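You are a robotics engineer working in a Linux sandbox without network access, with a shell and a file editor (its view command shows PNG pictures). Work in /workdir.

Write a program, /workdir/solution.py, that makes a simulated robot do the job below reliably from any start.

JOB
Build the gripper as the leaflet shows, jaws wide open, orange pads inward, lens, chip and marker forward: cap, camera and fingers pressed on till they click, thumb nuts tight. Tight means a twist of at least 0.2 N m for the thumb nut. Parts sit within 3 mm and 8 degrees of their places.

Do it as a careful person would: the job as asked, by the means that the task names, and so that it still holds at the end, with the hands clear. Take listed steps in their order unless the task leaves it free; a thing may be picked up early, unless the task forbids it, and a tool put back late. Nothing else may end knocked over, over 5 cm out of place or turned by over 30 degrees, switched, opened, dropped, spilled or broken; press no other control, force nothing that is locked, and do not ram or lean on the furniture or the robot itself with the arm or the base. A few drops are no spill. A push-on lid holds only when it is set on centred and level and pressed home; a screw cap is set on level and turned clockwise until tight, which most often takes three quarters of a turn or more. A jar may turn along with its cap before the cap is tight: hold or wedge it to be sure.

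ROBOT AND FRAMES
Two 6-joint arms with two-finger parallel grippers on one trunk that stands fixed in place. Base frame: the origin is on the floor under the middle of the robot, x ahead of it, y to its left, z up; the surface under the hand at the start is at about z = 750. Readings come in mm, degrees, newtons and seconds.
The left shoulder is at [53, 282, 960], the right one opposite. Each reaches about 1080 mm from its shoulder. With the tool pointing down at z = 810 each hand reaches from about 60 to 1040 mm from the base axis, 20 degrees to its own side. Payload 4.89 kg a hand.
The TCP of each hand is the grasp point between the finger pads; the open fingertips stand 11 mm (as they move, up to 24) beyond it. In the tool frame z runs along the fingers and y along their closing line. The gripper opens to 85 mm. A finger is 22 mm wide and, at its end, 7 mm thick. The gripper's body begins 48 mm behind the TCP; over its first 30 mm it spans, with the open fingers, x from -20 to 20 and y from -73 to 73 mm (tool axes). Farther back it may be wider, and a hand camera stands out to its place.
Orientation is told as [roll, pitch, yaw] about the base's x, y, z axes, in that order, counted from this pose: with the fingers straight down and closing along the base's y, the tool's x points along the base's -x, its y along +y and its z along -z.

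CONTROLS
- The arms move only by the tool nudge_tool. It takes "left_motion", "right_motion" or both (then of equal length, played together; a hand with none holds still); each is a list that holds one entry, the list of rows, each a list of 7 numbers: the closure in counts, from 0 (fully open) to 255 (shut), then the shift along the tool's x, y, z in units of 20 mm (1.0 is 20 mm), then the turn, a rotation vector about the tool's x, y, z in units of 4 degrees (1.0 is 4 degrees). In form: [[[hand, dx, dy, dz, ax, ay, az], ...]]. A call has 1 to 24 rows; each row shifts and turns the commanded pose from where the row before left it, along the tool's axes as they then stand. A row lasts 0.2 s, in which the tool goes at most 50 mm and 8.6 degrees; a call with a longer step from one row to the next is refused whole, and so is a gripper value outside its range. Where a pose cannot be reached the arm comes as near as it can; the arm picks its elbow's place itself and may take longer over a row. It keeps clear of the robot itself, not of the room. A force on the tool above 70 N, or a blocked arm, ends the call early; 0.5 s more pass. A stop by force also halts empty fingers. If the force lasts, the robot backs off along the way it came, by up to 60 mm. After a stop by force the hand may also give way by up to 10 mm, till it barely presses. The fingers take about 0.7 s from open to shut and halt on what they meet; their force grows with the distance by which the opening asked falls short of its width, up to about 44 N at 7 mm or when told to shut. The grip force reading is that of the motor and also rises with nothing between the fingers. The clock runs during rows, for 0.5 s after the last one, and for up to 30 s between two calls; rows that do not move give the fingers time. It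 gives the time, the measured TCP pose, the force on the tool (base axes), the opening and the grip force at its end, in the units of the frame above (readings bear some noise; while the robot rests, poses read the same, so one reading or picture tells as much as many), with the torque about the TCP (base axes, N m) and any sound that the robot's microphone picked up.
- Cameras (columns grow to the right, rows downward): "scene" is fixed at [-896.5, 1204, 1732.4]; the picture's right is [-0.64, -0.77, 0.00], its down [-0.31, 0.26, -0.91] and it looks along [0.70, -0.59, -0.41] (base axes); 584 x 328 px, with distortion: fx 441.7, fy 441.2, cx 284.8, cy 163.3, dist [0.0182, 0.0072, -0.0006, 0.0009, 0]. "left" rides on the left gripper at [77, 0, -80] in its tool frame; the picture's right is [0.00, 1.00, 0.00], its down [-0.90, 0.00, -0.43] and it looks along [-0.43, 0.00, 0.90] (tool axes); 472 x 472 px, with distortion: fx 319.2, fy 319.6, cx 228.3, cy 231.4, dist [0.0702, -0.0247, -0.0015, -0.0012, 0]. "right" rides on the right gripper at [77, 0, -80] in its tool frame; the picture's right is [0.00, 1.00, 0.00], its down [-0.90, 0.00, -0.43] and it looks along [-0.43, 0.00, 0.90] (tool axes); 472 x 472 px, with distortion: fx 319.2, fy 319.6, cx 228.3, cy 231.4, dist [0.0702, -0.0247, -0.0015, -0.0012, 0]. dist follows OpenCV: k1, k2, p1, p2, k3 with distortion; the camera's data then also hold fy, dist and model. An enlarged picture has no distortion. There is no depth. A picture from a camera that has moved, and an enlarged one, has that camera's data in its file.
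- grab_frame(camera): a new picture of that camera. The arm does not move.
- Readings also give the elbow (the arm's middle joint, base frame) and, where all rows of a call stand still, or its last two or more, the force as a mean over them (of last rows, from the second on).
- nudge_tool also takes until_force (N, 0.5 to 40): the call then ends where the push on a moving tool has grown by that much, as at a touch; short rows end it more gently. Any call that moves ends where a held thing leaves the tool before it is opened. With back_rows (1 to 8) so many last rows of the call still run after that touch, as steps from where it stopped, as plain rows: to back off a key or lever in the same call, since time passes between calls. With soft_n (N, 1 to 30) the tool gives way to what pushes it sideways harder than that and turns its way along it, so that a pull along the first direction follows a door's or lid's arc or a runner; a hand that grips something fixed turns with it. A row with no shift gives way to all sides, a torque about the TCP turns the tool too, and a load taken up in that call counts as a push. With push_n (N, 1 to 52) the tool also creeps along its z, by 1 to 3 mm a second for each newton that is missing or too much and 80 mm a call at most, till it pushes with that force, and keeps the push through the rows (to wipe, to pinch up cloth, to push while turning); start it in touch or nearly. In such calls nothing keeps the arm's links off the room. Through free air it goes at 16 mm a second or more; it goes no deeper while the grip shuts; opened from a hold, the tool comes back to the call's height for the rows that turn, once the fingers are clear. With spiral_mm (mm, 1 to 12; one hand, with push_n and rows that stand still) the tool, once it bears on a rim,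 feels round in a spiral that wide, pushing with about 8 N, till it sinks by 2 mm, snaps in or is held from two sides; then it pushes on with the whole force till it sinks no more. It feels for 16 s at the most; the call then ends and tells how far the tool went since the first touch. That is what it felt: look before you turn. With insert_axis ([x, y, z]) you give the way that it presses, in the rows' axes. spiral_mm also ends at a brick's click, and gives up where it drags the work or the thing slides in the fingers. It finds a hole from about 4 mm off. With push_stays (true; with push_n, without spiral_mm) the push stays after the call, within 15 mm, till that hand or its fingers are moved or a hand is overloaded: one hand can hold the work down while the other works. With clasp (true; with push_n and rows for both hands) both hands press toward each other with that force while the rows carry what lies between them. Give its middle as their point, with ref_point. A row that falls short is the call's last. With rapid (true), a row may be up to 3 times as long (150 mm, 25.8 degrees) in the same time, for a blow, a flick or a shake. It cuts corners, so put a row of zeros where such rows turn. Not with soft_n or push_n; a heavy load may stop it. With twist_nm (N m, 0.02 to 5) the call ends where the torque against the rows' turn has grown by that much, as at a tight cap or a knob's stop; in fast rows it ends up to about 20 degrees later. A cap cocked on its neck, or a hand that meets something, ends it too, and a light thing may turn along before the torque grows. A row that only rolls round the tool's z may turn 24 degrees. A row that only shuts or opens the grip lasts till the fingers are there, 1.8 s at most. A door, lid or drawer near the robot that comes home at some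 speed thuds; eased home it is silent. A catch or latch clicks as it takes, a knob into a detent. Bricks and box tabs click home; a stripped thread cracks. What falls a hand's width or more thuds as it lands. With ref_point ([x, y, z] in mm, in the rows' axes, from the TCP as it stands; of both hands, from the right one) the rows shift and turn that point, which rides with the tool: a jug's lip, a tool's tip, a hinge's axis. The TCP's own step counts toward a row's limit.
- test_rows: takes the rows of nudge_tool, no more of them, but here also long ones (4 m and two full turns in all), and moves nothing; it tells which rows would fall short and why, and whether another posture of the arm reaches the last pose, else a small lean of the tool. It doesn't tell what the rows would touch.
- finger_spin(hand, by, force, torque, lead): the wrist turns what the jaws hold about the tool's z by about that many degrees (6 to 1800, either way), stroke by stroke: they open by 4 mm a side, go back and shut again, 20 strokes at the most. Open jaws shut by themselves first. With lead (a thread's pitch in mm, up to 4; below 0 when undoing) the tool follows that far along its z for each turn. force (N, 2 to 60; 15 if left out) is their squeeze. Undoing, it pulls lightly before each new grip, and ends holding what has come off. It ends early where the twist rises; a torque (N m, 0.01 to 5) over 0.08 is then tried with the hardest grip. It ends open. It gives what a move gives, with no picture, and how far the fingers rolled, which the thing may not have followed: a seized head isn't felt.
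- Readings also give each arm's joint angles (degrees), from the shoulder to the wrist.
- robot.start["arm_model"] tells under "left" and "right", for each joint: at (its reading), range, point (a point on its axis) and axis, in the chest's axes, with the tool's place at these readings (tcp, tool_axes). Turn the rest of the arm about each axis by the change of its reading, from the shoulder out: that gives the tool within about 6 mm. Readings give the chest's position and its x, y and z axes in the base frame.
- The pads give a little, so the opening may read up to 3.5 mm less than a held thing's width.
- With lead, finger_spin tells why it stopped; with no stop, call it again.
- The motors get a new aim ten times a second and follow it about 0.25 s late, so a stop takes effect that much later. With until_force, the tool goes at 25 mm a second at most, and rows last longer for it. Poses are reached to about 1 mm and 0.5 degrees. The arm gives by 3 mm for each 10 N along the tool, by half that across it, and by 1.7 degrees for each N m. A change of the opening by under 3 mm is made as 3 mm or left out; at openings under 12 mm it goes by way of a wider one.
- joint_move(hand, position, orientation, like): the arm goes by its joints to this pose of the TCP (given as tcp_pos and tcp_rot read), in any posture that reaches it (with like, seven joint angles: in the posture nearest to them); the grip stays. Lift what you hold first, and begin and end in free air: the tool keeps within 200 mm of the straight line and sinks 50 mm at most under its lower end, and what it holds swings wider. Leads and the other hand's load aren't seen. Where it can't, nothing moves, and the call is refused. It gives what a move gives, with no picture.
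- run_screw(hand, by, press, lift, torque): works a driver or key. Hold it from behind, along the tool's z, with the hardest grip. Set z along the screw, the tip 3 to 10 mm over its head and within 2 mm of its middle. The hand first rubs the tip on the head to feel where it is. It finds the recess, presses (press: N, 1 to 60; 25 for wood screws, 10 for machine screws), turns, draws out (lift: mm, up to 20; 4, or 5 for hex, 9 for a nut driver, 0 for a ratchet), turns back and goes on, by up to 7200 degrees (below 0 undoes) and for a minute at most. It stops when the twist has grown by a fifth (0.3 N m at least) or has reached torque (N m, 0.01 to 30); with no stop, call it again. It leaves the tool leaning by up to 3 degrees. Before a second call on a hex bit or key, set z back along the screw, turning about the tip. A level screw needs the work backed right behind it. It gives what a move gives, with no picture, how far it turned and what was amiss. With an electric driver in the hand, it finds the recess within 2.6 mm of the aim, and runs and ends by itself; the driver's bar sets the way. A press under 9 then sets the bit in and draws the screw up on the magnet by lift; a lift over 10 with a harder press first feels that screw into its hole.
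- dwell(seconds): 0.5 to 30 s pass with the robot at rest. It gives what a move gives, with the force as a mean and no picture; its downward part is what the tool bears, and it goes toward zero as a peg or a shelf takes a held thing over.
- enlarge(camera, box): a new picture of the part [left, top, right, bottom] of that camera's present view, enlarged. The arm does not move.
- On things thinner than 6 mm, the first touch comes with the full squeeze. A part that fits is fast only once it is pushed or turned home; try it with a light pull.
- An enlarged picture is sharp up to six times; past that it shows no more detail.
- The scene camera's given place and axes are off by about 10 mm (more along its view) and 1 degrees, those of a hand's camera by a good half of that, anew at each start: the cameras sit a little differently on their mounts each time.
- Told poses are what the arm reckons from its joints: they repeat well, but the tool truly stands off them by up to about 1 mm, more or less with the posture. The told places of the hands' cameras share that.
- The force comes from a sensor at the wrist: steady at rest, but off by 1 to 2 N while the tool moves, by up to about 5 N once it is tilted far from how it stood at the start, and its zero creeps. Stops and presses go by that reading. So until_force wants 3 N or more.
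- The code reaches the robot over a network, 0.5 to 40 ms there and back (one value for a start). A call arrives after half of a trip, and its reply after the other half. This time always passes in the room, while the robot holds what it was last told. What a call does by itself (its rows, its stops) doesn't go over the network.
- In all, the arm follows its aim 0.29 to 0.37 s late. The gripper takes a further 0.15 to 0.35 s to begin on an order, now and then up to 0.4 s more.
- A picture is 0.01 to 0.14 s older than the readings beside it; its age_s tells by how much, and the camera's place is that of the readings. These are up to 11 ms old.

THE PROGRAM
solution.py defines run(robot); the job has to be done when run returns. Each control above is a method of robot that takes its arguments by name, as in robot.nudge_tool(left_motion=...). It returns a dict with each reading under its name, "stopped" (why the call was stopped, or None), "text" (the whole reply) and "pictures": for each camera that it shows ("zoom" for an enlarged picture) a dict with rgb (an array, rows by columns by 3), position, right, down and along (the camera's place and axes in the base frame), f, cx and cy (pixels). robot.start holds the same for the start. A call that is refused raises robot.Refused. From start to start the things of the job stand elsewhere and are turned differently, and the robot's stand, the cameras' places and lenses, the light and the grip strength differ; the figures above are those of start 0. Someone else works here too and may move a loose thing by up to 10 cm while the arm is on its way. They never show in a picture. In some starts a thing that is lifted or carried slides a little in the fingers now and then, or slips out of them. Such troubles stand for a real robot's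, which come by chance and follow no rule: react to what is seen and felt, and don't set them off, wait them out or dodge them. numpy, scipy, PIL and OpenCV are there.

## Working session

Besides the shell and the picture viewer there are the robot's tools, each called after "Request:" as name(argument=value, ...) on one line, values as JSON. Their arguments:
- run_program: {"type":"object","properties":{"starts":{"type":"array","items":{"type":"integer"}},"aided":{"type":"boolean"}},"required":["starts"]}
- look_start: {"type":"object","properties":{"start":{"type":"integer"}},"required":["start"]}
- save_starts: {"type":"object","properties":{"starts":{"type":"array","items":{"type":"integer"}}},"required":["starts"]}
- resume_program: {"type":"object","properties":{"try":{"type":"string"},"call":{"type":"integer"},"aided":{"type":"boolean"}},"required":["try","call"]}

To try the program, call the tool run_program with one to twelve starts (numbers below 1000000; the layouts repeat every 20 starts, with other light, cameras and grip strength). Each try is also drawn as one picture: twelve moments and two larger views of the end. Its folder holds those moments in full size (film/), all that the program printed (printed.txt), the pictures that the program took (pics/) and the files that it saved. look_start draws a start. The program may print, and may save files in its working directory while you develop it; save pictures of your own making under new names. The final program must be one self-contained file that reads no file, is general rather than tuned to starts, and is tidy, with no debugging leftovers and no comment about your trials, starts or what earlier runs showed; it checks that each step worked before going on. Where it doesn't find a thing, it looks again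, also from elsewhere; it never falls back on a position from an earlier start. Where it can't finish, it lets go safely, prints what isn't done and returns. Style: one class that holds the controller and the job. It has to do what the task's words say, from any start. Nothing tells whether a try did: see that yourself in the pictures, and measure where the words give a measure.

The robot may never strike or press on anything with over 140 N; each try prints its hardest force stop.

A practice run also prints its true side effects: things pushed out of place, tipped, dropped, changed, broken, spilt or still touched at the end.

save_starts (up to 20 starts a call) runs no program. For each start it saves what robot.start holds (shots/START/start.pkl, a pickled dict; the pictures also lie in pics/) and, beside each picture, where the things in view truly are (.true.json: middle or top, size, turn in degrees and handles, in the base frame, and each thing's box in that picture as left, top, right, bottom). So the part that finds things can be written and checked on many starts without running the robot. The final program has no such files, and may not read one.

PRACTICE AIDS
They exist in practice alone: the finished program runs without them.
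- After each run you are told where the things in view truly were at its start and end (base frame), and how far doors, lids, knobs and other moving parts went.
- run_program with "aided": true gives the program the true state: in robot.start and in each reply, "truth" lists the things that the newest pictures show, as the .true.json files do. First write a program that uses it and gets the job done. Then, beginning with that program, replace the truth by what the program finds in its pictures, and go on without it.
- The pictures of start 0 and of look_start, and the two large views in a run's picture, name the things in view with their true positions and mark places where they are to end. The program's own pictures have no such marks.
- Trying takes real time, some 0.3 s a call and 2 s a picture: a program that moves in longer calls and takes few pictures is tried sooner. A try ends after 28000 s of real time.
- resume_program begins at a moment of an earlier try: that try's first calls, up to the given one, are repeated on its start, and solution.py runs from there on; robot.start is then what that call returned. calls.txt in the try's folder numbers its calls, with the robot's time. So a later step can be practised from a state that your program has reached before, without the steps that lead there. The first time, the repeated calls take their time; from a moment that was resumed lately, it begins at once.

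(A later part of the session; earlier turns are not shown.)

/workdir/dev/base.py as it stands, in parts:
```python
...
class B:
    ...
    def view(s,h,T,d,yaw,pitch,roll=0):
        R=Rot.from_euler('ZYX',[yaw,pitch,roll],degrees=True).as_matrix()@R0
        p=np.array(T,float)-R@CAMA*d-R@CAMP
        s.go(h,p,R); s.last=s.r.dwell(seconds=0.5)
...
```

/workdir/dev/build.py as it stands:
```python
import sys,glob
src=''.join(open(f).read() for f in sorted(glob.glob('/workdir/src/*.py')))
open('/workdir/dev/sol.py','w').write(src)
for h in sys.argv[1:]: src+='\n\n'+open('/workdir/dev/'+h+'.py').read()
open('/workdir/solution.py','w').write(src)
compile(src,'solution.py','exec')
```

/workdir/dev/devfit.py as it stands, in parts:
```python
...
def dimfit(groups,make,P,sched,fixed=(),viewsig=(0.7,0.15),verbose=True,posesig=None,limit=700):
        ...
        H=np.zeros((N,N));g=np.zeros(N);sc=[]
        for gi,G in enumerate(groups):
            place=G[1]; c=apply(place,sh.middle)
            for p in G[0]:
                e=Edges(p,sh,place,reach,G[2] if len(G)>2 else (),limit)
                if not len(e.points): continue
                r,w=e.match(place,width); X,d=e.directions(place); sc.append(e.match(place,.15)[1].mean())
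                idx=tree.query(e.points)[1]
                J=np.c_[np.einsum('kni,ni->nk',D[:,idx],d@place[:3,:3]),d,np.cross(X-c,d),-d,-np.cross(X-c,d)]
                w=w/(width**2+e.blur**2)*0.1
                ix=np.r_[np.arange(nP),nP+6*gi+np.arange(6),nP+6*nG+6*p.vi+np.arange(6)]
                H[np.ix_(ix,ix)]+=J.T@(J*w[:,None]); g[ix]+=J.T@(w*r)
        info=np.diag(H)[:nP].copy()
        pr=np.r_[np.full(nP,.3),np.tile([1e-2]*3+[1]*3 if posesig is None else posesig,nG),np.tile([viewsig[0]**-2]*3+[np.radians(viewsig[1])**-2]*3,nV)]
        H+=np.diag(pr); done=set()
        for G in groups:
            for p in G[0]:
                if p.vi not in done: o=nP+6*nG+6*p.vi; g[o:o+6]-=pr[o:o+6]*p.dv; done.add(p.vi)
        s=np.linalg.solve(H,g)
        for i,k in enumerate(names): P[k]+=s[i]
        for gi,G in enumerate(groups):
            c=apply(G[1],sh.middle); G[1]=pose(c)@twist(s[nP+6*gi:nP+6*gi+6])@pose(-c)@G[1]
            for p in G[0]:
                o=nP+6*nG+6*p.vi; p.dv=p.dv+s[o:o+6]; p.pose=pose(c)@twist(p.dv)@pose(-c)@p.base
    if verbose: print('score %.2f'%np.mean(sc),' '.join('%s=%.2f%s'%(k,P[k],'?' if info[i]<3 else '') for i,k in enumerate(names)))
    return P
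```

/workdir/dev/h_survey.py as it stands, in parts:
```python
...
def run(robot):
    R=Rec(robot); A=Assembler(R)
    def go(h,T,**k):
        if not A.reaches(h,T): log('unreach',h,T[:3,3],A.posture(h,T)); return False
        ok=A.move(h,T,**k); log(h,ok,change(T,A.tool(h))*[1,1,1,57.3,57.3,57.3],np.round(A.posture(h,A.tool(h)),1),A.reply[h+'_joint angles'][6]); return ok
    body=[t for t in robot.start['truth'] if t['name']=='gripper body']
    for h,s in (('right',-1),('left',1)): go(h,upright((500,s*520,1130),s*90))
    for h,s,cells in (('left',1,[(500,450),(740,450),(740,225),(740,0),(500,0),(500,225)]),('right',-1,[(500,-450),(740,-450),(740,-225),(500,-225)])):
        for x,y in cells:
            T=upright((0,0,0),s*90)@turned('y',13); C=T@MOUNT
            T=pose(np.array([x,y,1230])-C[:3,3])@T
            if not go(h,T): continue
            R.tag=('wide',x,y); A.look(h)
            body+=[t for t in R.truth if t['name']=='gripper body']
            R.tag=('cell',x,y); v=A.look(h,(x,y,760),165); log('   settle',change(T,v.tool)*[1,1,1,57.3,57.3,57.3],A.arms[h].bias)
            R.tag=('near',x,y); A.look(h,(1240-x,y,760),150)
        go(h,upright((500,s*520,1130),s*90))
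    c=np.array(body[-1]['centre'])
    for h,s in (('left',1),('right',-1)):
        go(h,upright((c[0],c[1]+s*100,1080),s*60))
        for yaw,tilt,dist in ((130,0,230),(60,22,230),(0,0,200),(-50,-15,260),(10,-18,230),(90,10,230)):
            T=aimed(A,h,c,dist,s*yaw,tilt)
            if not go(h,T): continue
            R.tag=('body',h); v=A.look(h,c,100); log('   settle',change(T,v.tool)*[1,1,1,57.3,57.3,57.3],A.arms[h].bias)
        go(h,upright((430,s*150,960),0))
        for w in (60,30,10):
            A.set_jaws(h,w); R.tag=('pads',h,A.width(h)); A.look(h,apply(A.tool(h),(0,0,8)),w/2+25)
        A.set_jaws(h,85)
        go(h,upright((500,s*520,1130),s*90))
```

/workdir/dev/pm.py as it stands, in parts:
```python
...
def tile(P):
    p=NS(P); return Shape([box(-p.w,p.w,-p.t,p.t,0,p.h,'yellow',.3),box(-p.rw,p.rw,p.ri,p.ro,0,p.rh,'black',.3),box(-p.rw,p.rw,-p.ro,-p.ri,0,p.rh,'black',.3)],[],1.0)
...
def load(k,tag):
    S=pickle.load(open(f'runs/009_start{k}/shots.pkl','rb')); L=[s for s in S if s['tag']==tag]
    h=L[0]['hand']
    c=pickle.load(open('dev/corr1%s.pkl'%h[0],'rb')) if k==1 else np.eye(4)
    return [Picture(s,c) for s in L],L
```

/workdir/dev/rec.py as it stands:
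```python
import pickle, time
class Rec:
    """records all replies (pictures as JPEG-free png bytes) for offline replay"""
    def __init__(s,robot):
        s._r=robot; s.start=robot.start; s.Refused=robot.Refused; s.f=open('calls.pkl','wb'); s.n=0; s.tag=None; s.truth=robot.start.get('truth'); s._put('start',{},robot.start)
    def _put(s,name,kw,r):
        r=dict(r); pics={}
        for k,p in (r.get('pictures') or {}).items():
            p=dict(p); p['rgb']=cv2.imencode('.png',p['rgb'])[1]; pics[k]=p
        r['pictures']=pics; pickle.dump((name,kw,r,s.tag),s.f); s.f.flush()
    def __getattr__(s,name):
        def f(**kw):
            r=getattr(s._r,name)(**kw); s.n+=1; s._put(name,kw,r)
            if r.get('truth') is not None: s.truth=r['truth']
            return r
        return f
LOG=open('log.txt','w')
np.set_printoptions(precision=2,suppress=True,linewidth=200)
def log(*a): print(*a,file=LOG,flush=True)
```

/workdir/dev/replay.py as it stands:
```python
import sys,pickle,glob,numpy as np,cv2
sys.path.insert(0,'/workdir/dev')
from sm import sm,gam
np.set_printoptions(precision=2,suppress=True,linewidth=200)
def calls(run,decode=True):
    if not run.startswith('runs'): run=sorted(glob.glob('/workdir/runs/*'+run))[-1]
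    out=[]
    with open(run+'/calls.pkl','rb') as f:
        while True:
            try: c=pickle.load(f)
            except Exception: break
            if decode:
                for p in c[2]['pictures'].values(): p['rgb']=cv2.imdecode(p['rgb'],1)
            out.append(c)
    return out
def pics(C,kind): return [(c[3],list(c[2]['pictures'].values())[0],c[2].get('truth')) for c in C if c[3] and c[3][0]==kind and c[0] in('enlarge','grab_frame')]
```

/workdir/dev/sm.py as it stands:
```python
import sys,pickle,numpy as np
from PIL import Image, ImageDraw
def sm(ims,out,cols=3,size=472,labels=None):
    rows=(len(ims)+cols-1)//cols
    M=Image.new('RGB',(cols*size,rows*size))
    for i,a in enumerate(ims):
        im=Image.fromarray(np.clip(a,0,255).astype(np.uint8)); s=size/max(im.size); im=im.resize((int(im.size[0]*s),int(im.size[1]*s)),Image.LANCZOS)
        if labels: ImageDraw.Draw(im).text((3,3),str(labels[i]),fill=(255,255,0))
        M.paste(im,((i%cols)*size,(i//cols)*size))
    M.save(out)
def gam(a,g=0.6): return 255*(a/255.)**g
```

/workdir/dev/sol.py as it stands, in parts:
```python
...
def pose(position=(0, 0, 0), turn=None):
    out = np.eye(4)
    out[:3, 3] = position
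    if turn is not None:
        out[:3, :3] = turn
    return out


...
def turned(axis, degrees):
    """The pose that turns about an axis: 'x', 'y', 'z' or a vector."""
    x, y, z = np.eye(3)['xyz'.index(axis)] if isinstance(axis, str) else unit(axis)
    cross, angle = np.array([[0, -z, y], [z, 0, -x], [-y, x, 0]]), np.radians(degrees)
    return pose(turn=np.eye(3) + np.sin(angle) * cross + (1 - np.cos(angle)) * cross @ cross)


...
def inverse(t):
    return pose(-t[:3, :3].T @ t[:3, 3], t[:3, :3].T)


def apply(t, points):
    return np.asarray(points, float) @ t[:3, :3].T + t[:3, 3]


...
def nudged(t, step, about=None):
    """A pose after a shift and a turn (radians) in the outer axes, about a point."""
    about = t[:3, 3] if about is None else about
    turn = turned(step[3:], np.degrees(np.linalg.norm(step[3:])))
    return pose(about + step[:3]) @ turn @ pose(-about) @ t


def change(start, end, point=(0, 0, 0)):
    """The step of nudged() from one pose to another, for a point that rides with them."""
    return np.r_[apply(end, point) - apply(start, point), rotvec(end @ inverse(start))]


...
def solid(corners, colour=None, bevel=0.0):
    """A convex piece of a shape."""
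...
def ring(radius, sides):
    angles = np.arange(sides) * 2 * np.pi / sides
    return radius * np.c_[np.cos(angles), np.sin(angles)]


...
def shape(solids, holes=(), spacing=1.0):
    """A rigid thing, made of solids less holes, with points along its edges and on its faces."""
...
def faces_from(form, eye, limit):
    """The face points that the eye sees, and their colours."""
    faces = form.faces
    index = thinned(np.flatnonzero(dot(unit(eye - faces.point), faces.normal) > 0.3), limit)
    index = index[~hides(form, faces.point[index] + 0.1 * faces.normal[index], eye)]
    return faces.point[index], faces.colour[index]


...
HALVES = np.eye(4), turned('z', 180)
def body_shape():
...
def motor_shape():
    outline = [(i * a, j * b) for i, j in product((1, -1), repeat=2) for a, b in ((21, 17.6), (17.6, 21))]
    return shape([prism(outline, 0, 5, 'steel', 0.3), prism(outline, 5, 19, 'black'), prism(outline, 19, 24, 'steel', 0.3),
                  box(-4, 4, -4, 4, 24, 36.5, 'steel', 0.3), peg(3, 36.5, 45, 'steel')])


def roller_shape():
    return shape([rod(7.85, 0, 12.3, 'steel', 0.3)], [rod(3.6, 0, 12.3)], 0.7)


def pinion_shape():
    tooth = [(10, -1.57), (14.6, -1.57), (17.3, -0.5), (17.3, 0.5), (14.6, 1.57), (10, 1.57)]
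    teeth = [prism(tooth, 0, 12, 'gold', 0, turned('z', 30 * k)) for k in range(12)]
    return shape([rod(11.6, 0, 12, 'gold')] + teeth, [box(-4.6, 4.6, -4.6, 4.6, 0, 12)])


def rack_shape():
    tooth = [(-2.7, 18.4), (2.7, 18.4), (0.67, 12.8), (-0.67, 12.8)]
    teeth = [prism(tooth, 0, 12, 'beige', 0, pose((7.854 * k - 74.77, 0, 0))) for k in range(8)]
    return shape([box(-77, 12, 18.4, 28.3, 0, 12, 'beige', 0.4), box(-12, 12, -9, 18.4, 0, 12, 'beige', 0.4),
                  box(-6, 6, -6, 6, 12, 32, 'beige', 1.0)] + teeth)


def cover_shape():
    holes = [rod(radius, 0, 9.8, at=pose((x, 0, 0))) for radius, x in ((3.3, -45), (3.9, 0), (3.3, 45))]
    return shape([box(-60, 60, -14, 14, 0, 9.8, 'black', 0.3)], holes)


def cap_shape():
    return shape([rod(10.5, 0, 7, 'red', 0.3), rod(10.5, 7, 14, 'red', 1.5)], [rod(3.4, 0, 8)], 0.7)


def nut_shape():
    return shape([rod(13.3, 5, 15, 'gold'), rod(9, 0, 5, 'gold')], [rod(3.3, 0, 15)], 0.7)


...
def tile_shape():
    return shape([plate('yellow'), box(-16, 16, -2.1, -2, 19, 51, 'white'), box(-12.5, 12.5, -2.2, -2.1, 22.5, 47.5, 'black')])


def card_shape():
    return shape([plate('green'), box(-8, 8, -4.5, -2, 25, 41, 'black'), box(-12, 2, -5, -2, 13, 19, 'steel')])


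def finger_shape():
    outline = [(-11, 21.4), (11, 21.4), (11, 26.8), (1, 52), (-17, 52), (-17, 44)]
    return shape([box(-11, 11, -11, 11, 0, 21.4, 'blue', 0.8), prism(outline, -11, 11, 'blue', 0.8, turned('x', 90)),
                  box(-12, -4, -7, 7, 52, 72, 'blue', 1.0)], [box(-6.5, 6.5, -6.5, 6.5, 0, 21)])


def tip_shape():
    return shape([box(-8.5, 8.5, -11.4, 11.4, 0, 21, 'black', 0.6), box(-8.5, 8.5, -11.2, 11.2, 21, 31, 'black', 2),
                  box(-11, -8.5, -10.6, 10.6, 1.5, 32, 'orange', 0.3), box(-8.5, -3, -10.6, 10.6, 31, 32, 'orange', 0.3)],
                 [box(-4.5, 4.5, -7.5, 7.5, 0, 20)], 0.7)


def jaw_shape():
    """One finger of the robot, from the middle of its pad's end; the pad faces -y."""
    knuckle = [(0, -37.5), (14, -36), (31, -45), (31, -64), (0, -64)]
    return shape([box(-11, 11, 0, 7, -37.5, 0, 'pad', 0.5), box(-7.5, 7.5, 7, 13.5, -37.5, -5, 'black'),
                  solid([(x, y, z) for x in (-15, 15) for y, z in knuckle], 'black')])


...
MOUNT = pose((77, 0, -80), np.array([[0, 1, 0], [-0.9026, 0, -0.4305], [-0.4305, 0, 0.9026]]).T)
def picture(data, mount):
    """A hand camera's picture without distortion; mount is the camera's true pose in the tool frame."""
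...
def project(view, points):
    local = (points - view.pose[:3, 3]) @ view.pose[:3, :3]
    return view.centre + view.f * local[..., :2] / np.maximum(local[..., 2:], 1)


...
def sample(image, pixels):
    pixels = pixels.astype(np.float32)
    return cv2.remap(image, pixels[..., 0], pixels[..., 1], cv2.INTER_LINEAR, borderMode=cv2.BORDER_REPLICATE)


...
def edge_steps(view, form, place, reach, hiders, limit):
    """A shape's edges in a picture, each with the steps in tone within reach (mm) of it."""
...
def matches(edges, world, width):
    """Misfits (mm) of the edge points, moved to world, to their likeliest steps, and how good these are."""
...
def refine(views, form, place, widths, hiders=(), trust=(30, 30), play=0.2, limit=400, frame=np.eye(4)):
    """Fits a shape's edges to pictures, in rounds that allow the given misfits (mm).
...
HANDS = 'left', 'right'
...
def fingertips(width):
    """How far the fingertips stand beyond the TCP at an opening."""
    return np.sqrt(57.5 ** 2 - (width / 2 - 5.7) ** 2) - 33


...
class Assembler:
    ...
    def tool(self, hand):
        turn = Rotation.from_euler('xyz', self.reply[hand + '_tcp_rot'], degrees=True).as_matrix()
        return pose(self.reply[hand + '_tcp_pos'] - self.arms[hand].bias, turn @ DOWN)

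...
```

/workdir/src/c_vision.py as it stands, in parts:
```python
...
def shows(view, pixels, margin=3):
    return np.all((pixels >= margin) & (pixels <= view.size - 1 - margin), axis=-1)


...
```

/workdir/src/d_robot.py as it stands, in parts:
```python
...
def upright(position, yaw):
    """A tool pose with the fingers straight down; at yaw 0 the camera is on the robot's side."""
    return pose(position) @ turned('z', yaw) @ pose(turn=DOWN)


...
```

```bash
cd /workdir
rm -f pics/*.png; cat > dev/mos.py <<'E'
from replay import *
from sol import *
ims=[]
for k in range(100,120):
    C=calls(f'start{k}'); V=[(t,picture(p,MOUNT)) for t,p,_ in pics(C,'wide')]
    X,Y=np.meshgrid(np.arange(1000,300,-2.5),np.arange(650,-650,-2.5),indexing='ij'); P=np.stack([X,Y,np.full_like(X,755)],-1)
    best=np.full(X.shape,1e9); im=np.zeros(X.shape+(3,),np.uint8)
    for t,v in V:
        d=np.hypot(X-t[1],Y-t[2]); m=d<best; im[m]=sample(v.rgb,project(v,P))[m]; best=np.minimum(best,d)
    ims.append(im)
M=np.vstack([np.hstack(ims[i:i+4]) for i in range(0,20,4)]); cv2.imwrite('pics/a.png',M[...,::-1])
E
python3 dev/mos.py
```

```text
(no output)
```

View /workdir/pics/a.png

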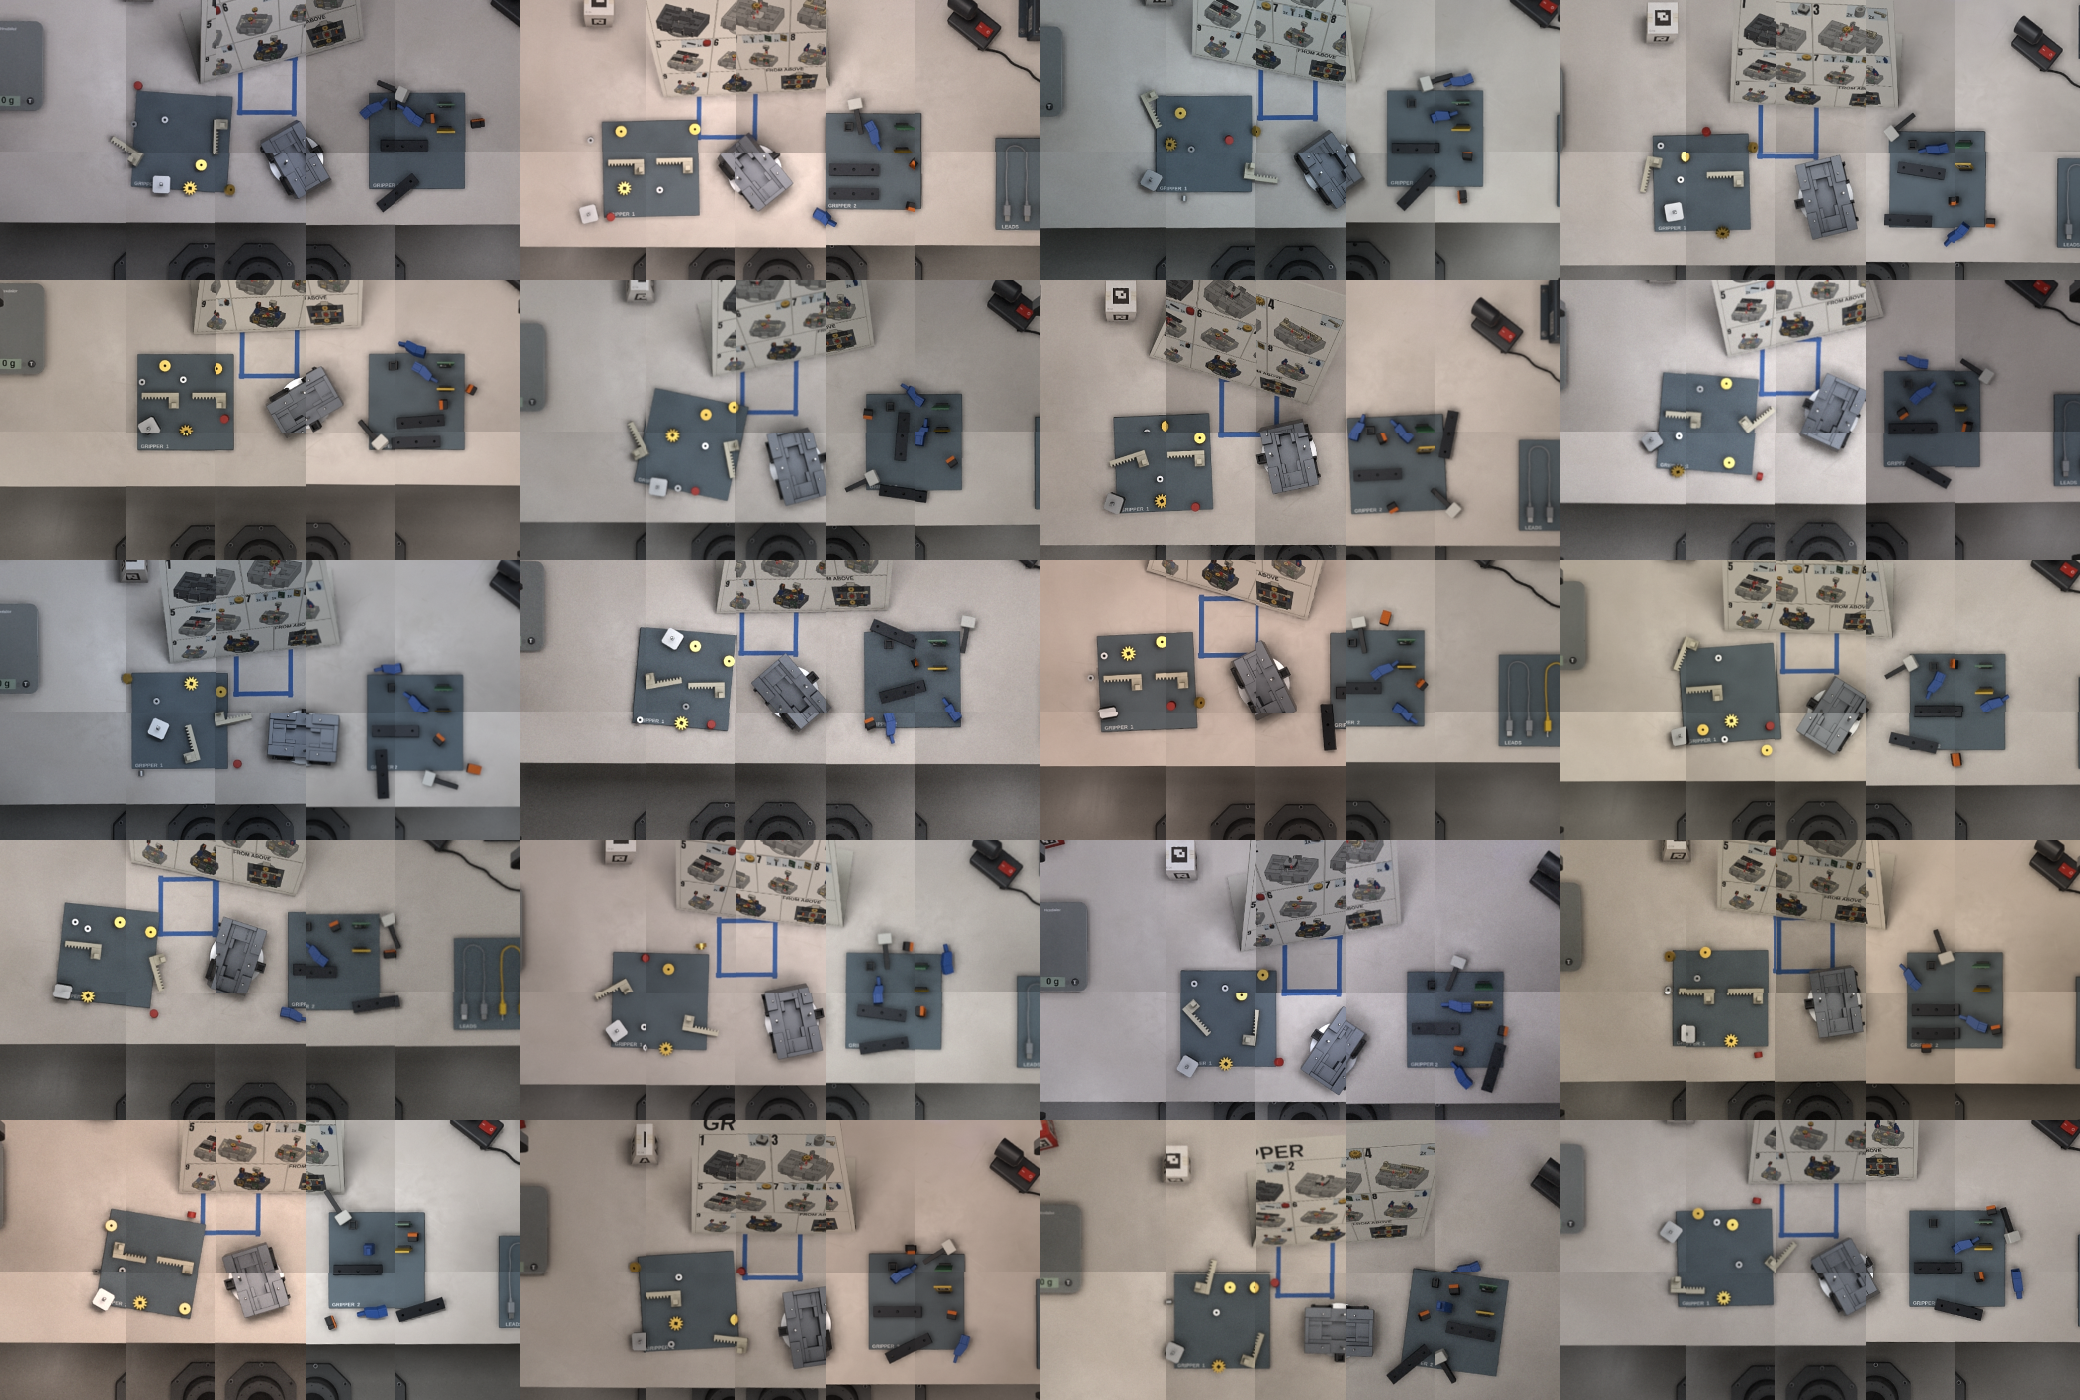

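```bash
cd /workdir && cat > dev/tools.py <<'E'
from replay import *
import sol
from sol import *
from scipy.spatial import cKDTree
DEG=np.array([1,1,1,57.3,57.3,57.3])
def overlay(view,items,hiders=(),up=2,g=0.7):
    im=cv2.resize(gam(view.rgb,g).astype(np.uint8),None,fx=up,fy=up,interpolation=cv2.INTER_CUBIC)
    for n,(form,place) in enumerate(items):
        e=edge_steps(view,form,place,1,hiders,3000)
        if e:
            for u,v in e.pixels: cv2.circle(im,(int(((u+.5)*up-.5)*16),int(((v+.5)*up-.5)*16)),14,[(255,0,0),(0,255,0),(255,0,255),(0,255,255)][n%4],-1,cv2.LINE_AA,4)
    return im
def NS(P): return Record(**P)
def dimfit(groups,make,P,widths,fixed=(),play=0.2,limit=600,hold=1e-2):
    """groups: [views, place, (hiders)]; per-view shifts; fits params"""
    names=[k for k in P if k not in fixed]; P=dict(P); nP=len(names)
    shifts=[np.zeros((len(G[0]),3)) for G in groups]
    for width in widths:
        sh=make(NS(P)); pcs=sh.pieces; rows=[]
        for k,s in enumerate(pcs):
            for a,b,_,_ in s.edges:
                ia=np.argmin(np.linalg.norm(s.corners-a,axis=1)); ib=np.argmin(np.linalg.norm(s.corners-b,axis=1)); n=max(1,round(np.linalg.norm(b-a)/sh.spacing))
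                for t in (np.arange(n)+.5)/n: rows.append((k,ia,ib,t,*(a+(b-a)*t)))
        rows=np.array(rows); off=np.cumsum([0]+[len(s.corners) for s in pcs]); rows=rows[cKDTree(rows[:,4:]).query(sh.edges.point)[1]]
        A=(off[rows[:,0].astype(int)]+rows[:,1]).astype(int);B=(off[rows[:,0].astype(int)]+rows[:,2]).astype(int);t=rows[:,3:4]
        C0=np.vstack([s.corners for s in pcs]); D=[]
        k1,k2=sol.edge_points,sol.face_points; sol.edge_points=sol.face_points=lambda f:None
        for k in names:
            dC=(np.vstack([s.corners for s in make(NS({**P,k:P[k]+0.01})).pieces])-C0)/0.01; D.append(dC[A]*(1-t)+dC[B]*t)
        sol.edge_points,sol.face_points=k1,k2
        D=np.array(D).reshape(nP,len(A),3); tree=cKDTree(sh.edges.point)
        HP=np.eye(nP)*.3; gP=np.zeros(nP); back=[]; sc=[]; info=np.zeros(nP)
        for G,S in zip(groups,shifts):
            place=G[1]; c=apply(place,sh.middle); n=nP+6+3*len(G[0]); H=np.zeros((n,n)); g=np.zeros(n)
            for i,v in enumerate(G[0]):
                e=edge_steps(v,sh,place,2*width+.7,G[2] if len(G)>2 else (),limit)
                if not e: continue
                X=apply(place,e.points); r,w=matches(e,X+S[i],width); sc.append(matches(e,X+S[i],.25)[1].mean()); d=e.ways
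                J=np.c_[np.einsum('kni,ni->nk',D[:,tree.query(e.points)[1]],d@place[:3,:3]),d,np.cross(X-c,d),d]
                w=w/(width**2+e.blur**2)*25/len(w); ix=np.r_[0:nP+6,nP+6+3*i:nP+9+3*i]
                H[np.ix_(ix,ix)]+=J.T@(J*w[:,None]); g[ix]+=J.T@(w*r)
            pr=np.r_[np.zeros(nP),np.array([1,1,1,100,100,100])*hold,np.full(3*len(G[0]),play**-2.)]; H+=np.diag(pr); g[nP+6:]-=S.ravel()/play**2
            K=np.linalg.solve(H[nP:,nP:],np.c_[H[nP:,:nP],g[nP:]]); R=H[:nP,:nP]-H[:nP,nP:]@K[:,:-1]; HP+=R; gP+=g[:nP]-H[:nP,nP:]@K[:,-1]; back.append((K,c)); info+=np.diag(R)
        s=np.linalg.solve(HP,gP)
        for i,k in enumerate(names): P[k]+=s[i]
        for G,S,(K,c) in zip(groups,shifts,back):
            q=K[:,-1]-K[:,:-1]@s; G[1]=nudged(G[1],q[:6],c); S+=q[6:].reshape(-1,3)
    print('score %.2f'%np.mean(sc),' '.join('%s=%.2f%s'%(k,P[k],'?' if info[i]<3 else '') for i,k in enumerate(names)))
    return P
def body_truth(C):
    for c in C:
        for t in c[2].get('truth') or []:
            if t['name']=='gripper body': return pose(t['centre'],turned('z',t['yaw'])[:3,:3])@pose((0,-3,-39))
def with_jaws(v,w,jaw): v.hiders=[(jaw,v.tool@h@pose((0,w/2,fingertips(w)))) for h in HALVES]; return v
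def handeye(tools,seen,place,w=(.4,.08)):
    def res(x):
        X=nudged(MOUNT,x[:6]); B=nudged(place,x[6:])
        return np.concatenate([change(B,T@X@c,(0,0,50))*DEG/np.repeat(w,3) for T,c in zip(tools,seen)])
    s=least_squares(res,np.zeros(12),x_scale=np.tile(1/DEG,2)); return nudged(MOUNT,s.x[:6]),nudged(place,s.x[6:]),s.fun.reshape(-1,6)*np.repeat(w,3)
E
cat > dev/c1.py <<'E'
from tools import *
import time
body,jaw=body_shape(),jaw_shape(); out={}
for k in range(100,120):
    C=calls(f'start{k}'); B=body_truth(C)
    for h in HANDS:
        V=[with_jaws(picture(p,MOUNT),85,jaw) for t,p,_ in pics(C,'body') if t[1]==h]; X=MOUNT; P=B; t0=time.time()
        for widths in ((5,4,3,2,1,.5),(1.5,.8,.4,.2,.15)):
            for v in V: v.pose=v.tool@X
            F=[refine([v],body,P,widths,play=.001,limit=1500) for v in V]
            X,P,r=handeye([v.tool for v in V],[inverse(v.pose)@f.place for v,f in zip(V,F)],P)
        out[k,h]=(X,P)
        print(k,h[0],change(MOUNT,X)*DEG,'body',P[:3,3],'rms',np.sqrt((r[:,:3]**2).mean()).round(2),np.sqrt((r[:,3:]**2).mean()).round(2),'sc %.2f'%min(f.score for f in F),'%.1f'%(time.time()-t0))
pickle.dump(out,open('dev/cal.pkl','wb'))
E
python3 dev/c1.py
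```

```text
100 l [ 2.1   4.6  -3.95  0.33  0.14 -0.21] body [600.84 -90.2  751.  ] rms 0.13 0.06 sc 0.73 1.1
100 r [ 3.33 -0.28  2.84 -0.12 -0.22  0.12] body [599.71 -89.54 750.02] rms 0.15 0.05 sc 0.71 1.1
101 l [ 3.32 -7.57 -6.66  0.45  0.19 -0.03] body [582.2   61.04 749.92] rms 0.15 0.12 sc 0.69 1.1
101 r [-2.92  5.34  5.87  0.5  -0.63 -0.34] body [582.26  61.33 750.43] rms 0.19 0.08 sc 0.74 1.1
102 l [ 0.96 -5.71  2.41  0.39  0.01  0.42] body [588.57 -76.23 749.14] rms 0.14 0.07 sc 0.71 1.1
102 r [-5.11 -0.15  1.25  0.58  0.13 -0.09] body [589.11 -75.64 750.76] rms 0.12 0.09 sc 0.69 1.1
103 l [ 1.96 -1.23  0.3   0.25 -0.2   0.41] body [510.46 -13.6  750.67] rms 0.18 0.08 sc 0.71 1.0
103 r [ 7.01 -8.19 -9.34 -0.7  -0.53 -0.9 ] body [511.41 -13.03 749.71] rms 0.09 0.06 sc 0.74 1.1
104 l [-6.19 -0.87  2.25  0.45  0.14  0.07] body [ 694.65 -106.93  750.6 ] rms 0.14 0.05 sc 0.75 1.1
104 r [  4.    -0.76 -11.5    0.09   0.01  -0.65] body [ 694.04 -108.39  750.31] rms 0.14 0.06 sc 0.67 1.1
105 l [ 5.85 -2.32 -8.14 -0.49 -0.55  0.37] body [535.56 -39.92 749.73] rms 0.19 0.11 sc 0.64 1.0
105 r [-3.26  4.36 -3.5  -0.1  -0.18  0.43] body [536.44 -39.18 749.51] rms 0.11 0.08 sc 0.72 1.0
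106 l [-5.44  2.63  3.59  0.5   0.16  0.35] body [564.82  30.34 750.43] rms 0.11 0.05 sc 0.75 1.0
106 r [ 2.91  4.86 -4.5  -0.21 -0.03 -0.15] body [564.73  29.39 750.52] rms 0.16 0.09 sc 0.65 1.0
107 l [ 1.85 -3.63 -7.82 -0.11 -0.53 -0.41] body [669.59 -24.53 750.16] rms 0.22 0.09 sc 0.64 1.0
107 r [-6.65 -1.18 -1.05  0.16 -0.57  0.66] body [669.07 -23.96 750.07] rms 0.1 0.06 sc 0.70 1.0
108 l [7.58 0.56 3.66 0.13 0.59 0.48] body [ 558.43 -115.73  746.31] rms 0.53 0.56 sc 0.38 1.0
108 r [-5.25  1.15  6.55 -0.42 -0.05  0.16] body [ 558.03 -116.    749.75] rms 0.14 0.05 sc 0.66 1.1
109 l [ 0.13 -0.76 -4.88 -0.13 -0.06 -0.31] body [666.42 -27.28 750.96] rms 0.17 0.06 sc 0.73 1.0
109 r [14.15 -3.79 16.45  1.09 -2.88 -2.85] body [667.38 -29.63 742.91] rms 0.78 0.7 sc 0.29 1.1
110 l [-10.7   -6.72  13.95  -0.33   0.46   0.17] body [697.52  96.7  750.62] rms 0.18 0.07 sc 0.76 1.0
110 r [ 2.24 -0.71 -0.12  0.76 -0.23  0.02] body [696.65  95.51 749.58] rms 0.15 0.08 sc 0.69 1.0
111 l [ 0.78  3.5  -8.46 -0.45 -0.26  0.09] body [606.38 -30.05 751.63] rms 0.26 0.09 sc 0.70 1.0
111 r [ 1.5   5.7  -4.69  0.22  0.25  0.61] body [606.16 -30.78 750.4 ] rms 0.17 0.07 sc 0.73 1.0
112 l [ 2.27  1.71 -2.88 -0.16 -0.27  0.14] body [703.07  60.39 750.44] rms 0.24 0.07 sc 0.73 1.0
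112 r [ -5.64  11.54 -17.93   1.2   -0.11   3.06] body [703.23  58.43 767.69] rms 1.28 0.71 sc 0.25 1.0
113 l [10.52 -2.97 -2.71  0.15 -0.77  0.26] body [554.38 -32.72 750.82] rms 0.11 0.1 sc 0.68 1.0
113 r [-2.37 -2.54  1.45  0.17 -0.25 -0.63] body [554.77 -32.63 750.11] rms 0.16 0.12 sc 0.65 1.0
114 l [-2.86  3.51 -2.31 -0.08 -0.79  0.19] body [473.23 -81.65 751.08] rms 0.2 0.06 sc 0.73 0.8
114 r [-0.17 -2.48  5.83 -0.15 -0.6   0.15] body [473.22 -81.27 750.42] rms 0.12 0.07 sc 0.70 1.0
115 l [  1.13   1.46 -10.93  -0.43   0.86   0.71] body [592.44 -41.78 750.28] rms 0.16 0.11 sc 0.72 1.1
115 r [-1.86  2.71 -4.72  0.39 -0.16 -0.23] body [591.66 -42.73 750.66] rms 0.14 0.08 sc 0.70 1.0
116 l [-7.57 -0.33  3.26 -0.26  0.18 -0.22] body [598.84  15.85 751.04] rms 0.23 0.06 sc 0.73 1.0
116 r [ 0.77  0.23  1.83  0.12 -0.12  0.43] body [598.07  15.55 750.78] rms 0.24 0.08 sc 0.73 1.0
117 l [-6.96 -3.41  1.24  0.59 -0.37 -0.17] body [492.38 -59.02 751.04] rms 0.12 0.08 sc 0.70 1.0
117 r [  1.36  -0.87 -10.97  -0.6    0.01   0.04] body [493.2  -58.81 750.19] rms 0.21 0.07 sc 0.72 1.0
118 l [ 6.48 -2.25 -4.71 -0.04  0.22 -0.04] body [ 477.89 -101.69  750.46] rms 0.14 0.07 sc 0.64 0.9
118 r [ 3.66  2.03  6.24 -0.   -0.69 -0.12] body [ 477.37 -101.29  749.85] rms 0.15 0.06 sc 0.70 1.0
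119 l [ 3.03  1.69 -0.79  0.56 -0.36  0.48] body [612.9  -63.15 750.81] rms 0.16 0.15 sc 0.67 1.1
119 r [ 3.36 -2.44 -4.55  0.34 -0.15 -0.14] body [613.29 -62.94 750.48] rms 0.13 0.07 sc 0.74 1.1
```

```bash
cd /workdir && cat > dev/c2.py <<'E'
from tools import *
cal=pickle.load(open('dev/cal.pkl','rb')); jaw=jaw_shape(); ims=[]
for k,h in ((100,'right'),(104,'left')):
    C=calls(f'start{k}')
    for t,p,_ in pics(C,'pads'):
        if t[1]!=h: continue
        v=picture(p,cal[k,h][0]); w=t[2]
        ims.append(overlay(v,[(jaw,v.tool@hh@pose((0,w/2,fingertips(w)))) for hh in HALVES],g=.5))
sm(ims,'pics/a.png',3,560)
E
rm -f pics/*.png; python3 dev/c2.py
```

```text
(no output)
```

View /workdir/pics/a.png

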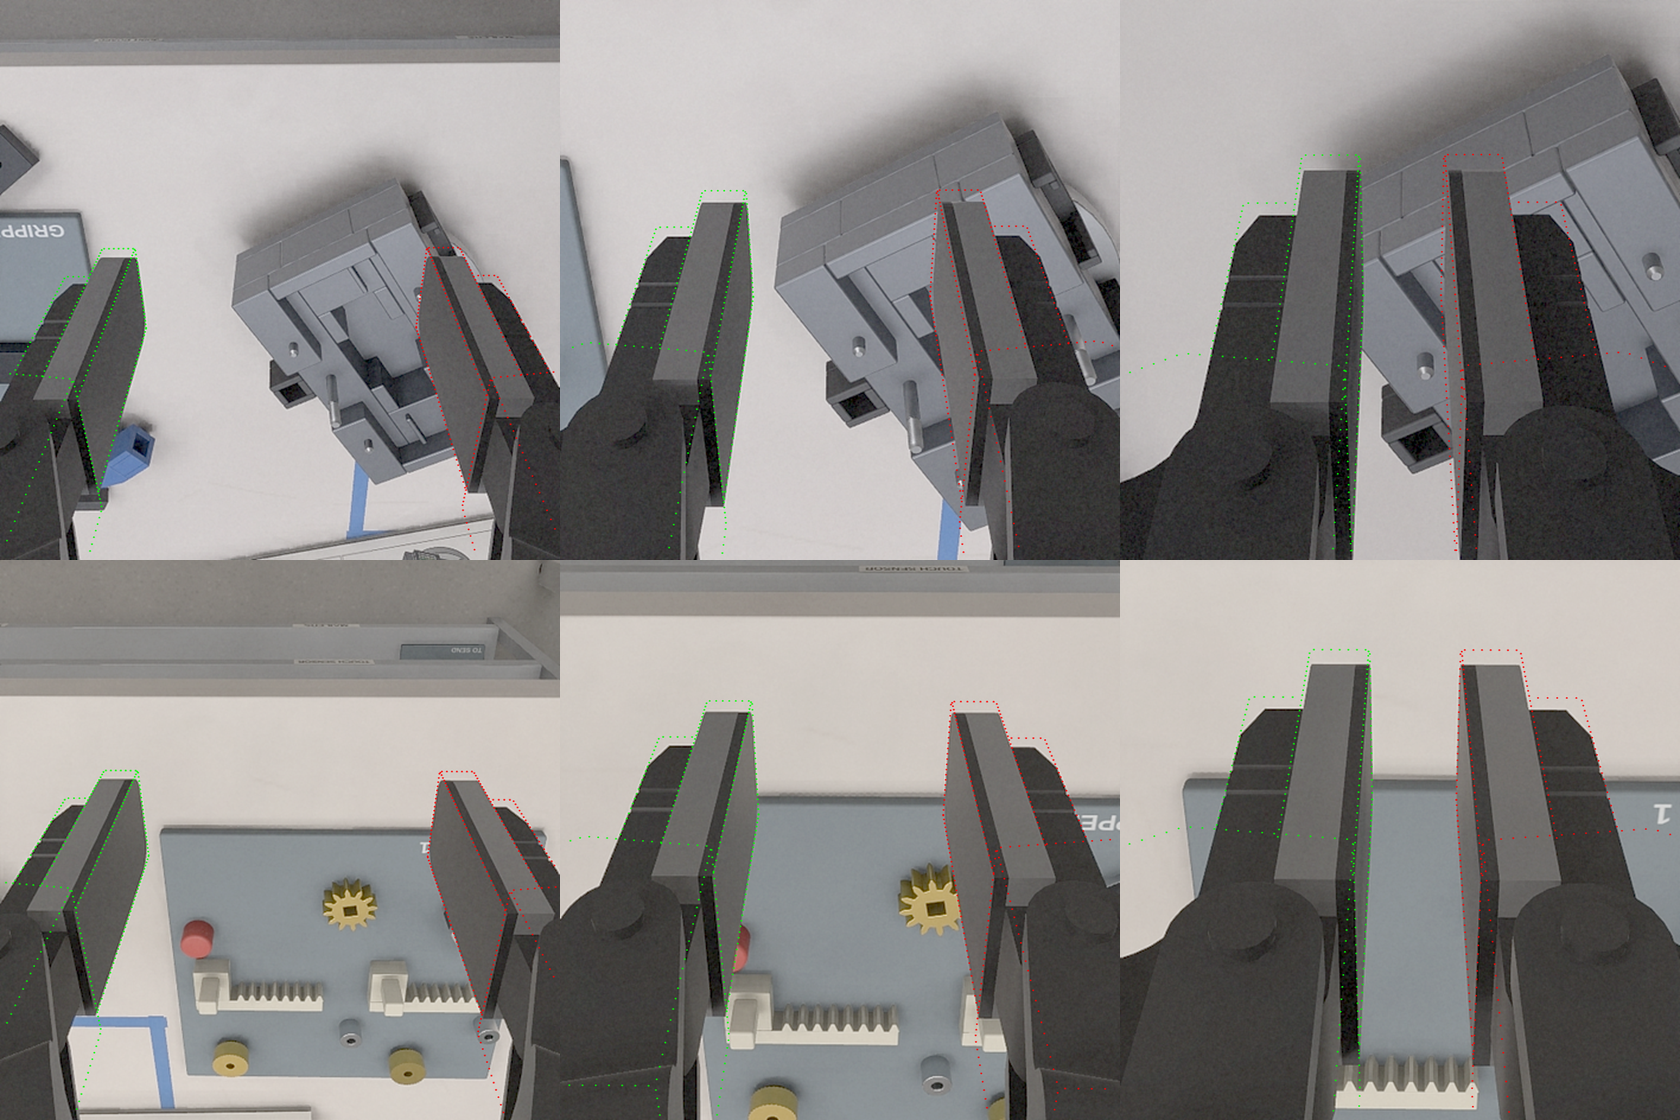

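```bash
cd /workdir && cat > dev/c3.py <<'E'
from tools import *
cal=pickle.load(open('dev/cal.pkl','rb'))
def mk(p):
    s=[]
    for hh in HALVES:
        o=[(-p.a,p.z0),(p.a,p.z0),(p.a,p.z1-p.c),(p.a-p.c,p.z1),(-p.a+p.c,p.z1),(-p.a,p.z1-p.c)]
        at=hh@pose((0,15.2,0))
        s+=[solid(apply(at,[(x,y,z) for x,z in o for y in (p.y0,p.y1)]),'a'),solid(apply(at,[(x,y,z) for x,z in o for y in (p.y1,p.y2)]),'b')]
    return shape(s)
G=[];keys=[]
for k in range(100,120):
    C=calls(f'start{k}')
    for t,p,_ in pics(C,'pads'):
        if (k,t[1]) in ((108,'left'),(109,'right'),(112,'right')) or abs(t[2]-30)>3: continue
        v=picture(p,cal[k,t[1]][0]); G.append([[v],v.tool@pose((0,0,fingertips(30.4)))]); keys.append((k,t[1],t[2]))
P0=[g[1].copy() for g in G]
P=dimfit(G,mk,dict(a=11,z0=-37.5,z1=0,c=3,y0=0,y1=1.7,y2=7),[1,1,.6,.6,.3,.3,.2,.2],fixed=('z0',),play=.001,hold=np.array([4,4,4,1e4,1e4,1e4]))
D=np.array([(inverse(a)@g[1])[:3,3] for a,g in zip(P0,G)]); print(D.mean(0),D.std(0),np.abs(D).max(0)); print(np.std([k[2] for k in keys]))
sm([overlay(G[i][0][0],[(mk(NS(P)),G[i][1])],g=.5) for i in (0,5,9)],'pics/a.png',3,500)
E
rm -f pics/*.png; python3 dev/c3.py
```

```text
score 0.89 a=11.08 z1=0.21 c=3.57 y0=0.14 y1=1.67 y2=6.79
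[-0.12  0.11 -0.14] [0.2  0.2  0.44] [0.49 0.51 1.22]
0.16843715082035476
```

```bash
cd /workdir
cat > dev/c4.py <<'E'
from tools import *
import collections
cal=pickle.load(open('dev/cal.pkl','rb'))
N={'gear motor':motor_shape(),'pinion gear':pinion_shape(),'gear rack':rack_shape(),'guide roller':roller_shape(),'cover strip':cover_shape(),'rubber fingertip':tip_shape(),'marker tile':tile_shape(),'driver card':card_shape(),'shaft cap':cap_shape(),'thumb nut':nut_shape(),'gripper body':body_shape(),'gripper finger':finger_shape()}
D=collections.defaultdict(list)
for k in range(100,120):
    C=calls(f'start{k}')
    for t,p,T in pics(C,'cell')+pics(C,'near'):
        h='left' if t[2]>=0 else 'right'
        if (k,h) in ((108,'left'),(109,'right'),(112,'right')): continue
        v=picture(p,cal[k,h][0]); L=np.log(cv2.GaussianBlur(v.rgb.astype(np.float32),(0,0),1)+8)
        px=L[::4,::4].reshape(-1,3); g=px.mean(1); top=px[g>np.percentile(g,85)-.12]; ref=np.median(top,0)
        def feat(c): c=c-ref; return np.c_[c[:,0]-c[:,1],c[:,2]-c[:,1],c.mean(1)]
        for o in T:
            if o['name'] not in N: continue
            f=N[o['name']]; P=pose(o['centre'],turned('z',o['yaw'])[:3,:3])@pose(-f.middle)
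            if o['name']=='gripper finger' and o['tilt']>80:
                c=project(v,np.array([o['centre']])+[0,0,10])
                if shows(v,c,20)[0]: D['finger blue'].append(feat(sample(L,c[None])[0])[0])
            if o['tilt']>1 or not shows(v,project(v,np.array(o['centre'])),40): continue
            pts,col=faces_from(f,apply(inverse(P),v.pose[:3,3]),300); c=feat(sample(L,project(v,apply(P,pts))[None])[0])
            for n in set(col):
                if (col==n).sum()>8: D[o['name'].split()[1]+' '+n].append(np.median(c[col==n],0))
            if o['name']=='shaft cap' and o['centre'][2]>764:
                pp=np.c_[ring(16,12)+o['centre'][:2],np.full(12,758)]; D['mat'].append(np.median(feat(sample(L,project(v,pp)[None])[0]),0))
        D['ref'].append(np.r_[ref[0]-ref[1],ref[2]-ref[1],ref.mean()])
for n,a in sorted(D.items()): a=np.array(a); print('%-18s %3d'%(n,len(a)),*[np.percentile(a[:,i],[3,50,97]) for i in range(3)])
E
python3 dev/c4.py
```

```text
body black          46 [-0.05 -0.03 -0.01] [0.02 0.05 0.07] [-1.65 -1.27 -0.98]
body grey           60 [-0.08 -0.07 -0.07] [0.09 0.09 0.11] [-0.8  -0.47 -0.3 ]
body steel          59 [-0.06 -0.05 -0.04] [0.04 0.05 0.07] [-0.62 -0.17  0.27]
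cap red             42 [0.7  0.79 0.84] [-0.03 -0.02 -0.  ] [-0.85 -0.72 -0.61]
card black          35 [-0.11 -0.06 -0.02] [-0.04  0.01  0.04] [-2.04 -1.69 -1.23]
card green          58 [-0.63 -0.44 -0.29] [-0.3  -0.21 -0.13] [-1.75 -0.95 -0.58]
card steel          18 [-0.14 -0.12 -0.09] [0.05 0.07 0.1 ] [-1.23 -1.09 -0.9 ]
finger blue         60 [-0.5  -0.34 -0.3 ] [0.47 0.51 0.59] [-0.88 -0.66 -0.57]
fingertip black     89 [-0.05 -0.03 -0.01] [0.02 0.05 0.07] [-1.97 -1.17 -1.09]
fingertip orange    89 [0.53 0.58 0.63] [-0.77 -0.65 -0.55] [-1.38 -0.66 -0.6 ]
gear gold           49 [-0.07  0.12  0.15] [-0.65 -0.61 -0.33] [-0.59 -0.15  0.18]
mat                 30 [-0.14 -0.13 -0.08] [0.07 0.1  0.11] [-0.83 -0.7  -0.51]
motor black          9 [-0.12 -0.09 -0.  ] [0.01 0.08 0.11] [-1.96 -1.81 -1.36]
motor steel         36 [-0.08 -0.05 -0.04] [0.04 0.05 0.06] [-0.14  0.06  0.25]
nut gold            58 [-0.04  0.13  0.14] [-0.66 -0.63 -0.33] [-0.44 -0.08  0.26]
rack beige         112 [-0.01 -0.01 -0.01] [-0.08 -0.06 -0.05] [-0.36 -0.05  0.04]
ref                372 [-0.02  0.05  0.12] [-0.1  -0.04  0.02] [4.98 5.16 5.33]
roller steel       123 [-0.12 -0.05 -0.03] [0.02 0.05 0.09] [-0.87 -0.03  0.36]
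strip black         83 [-0.09 -0.08 -0.07] [0.1  0.11 0.12] [-1.5  -1.19 -1.02]
tile black          10 [-0.02  0.    0.01] [-0.01  0.    0.04] [-1.23 -1.09 -0.79]
tile white          10 [0.01 0.02 0.03] [-0.15 -0.09 -0.07] [-0.92 -0.66 -0.54]
tile yellow         69 [0.12 0.14 0.16] [-0.95 -0.76 -0.61] [-1.36 -0.38 -0.29]
```

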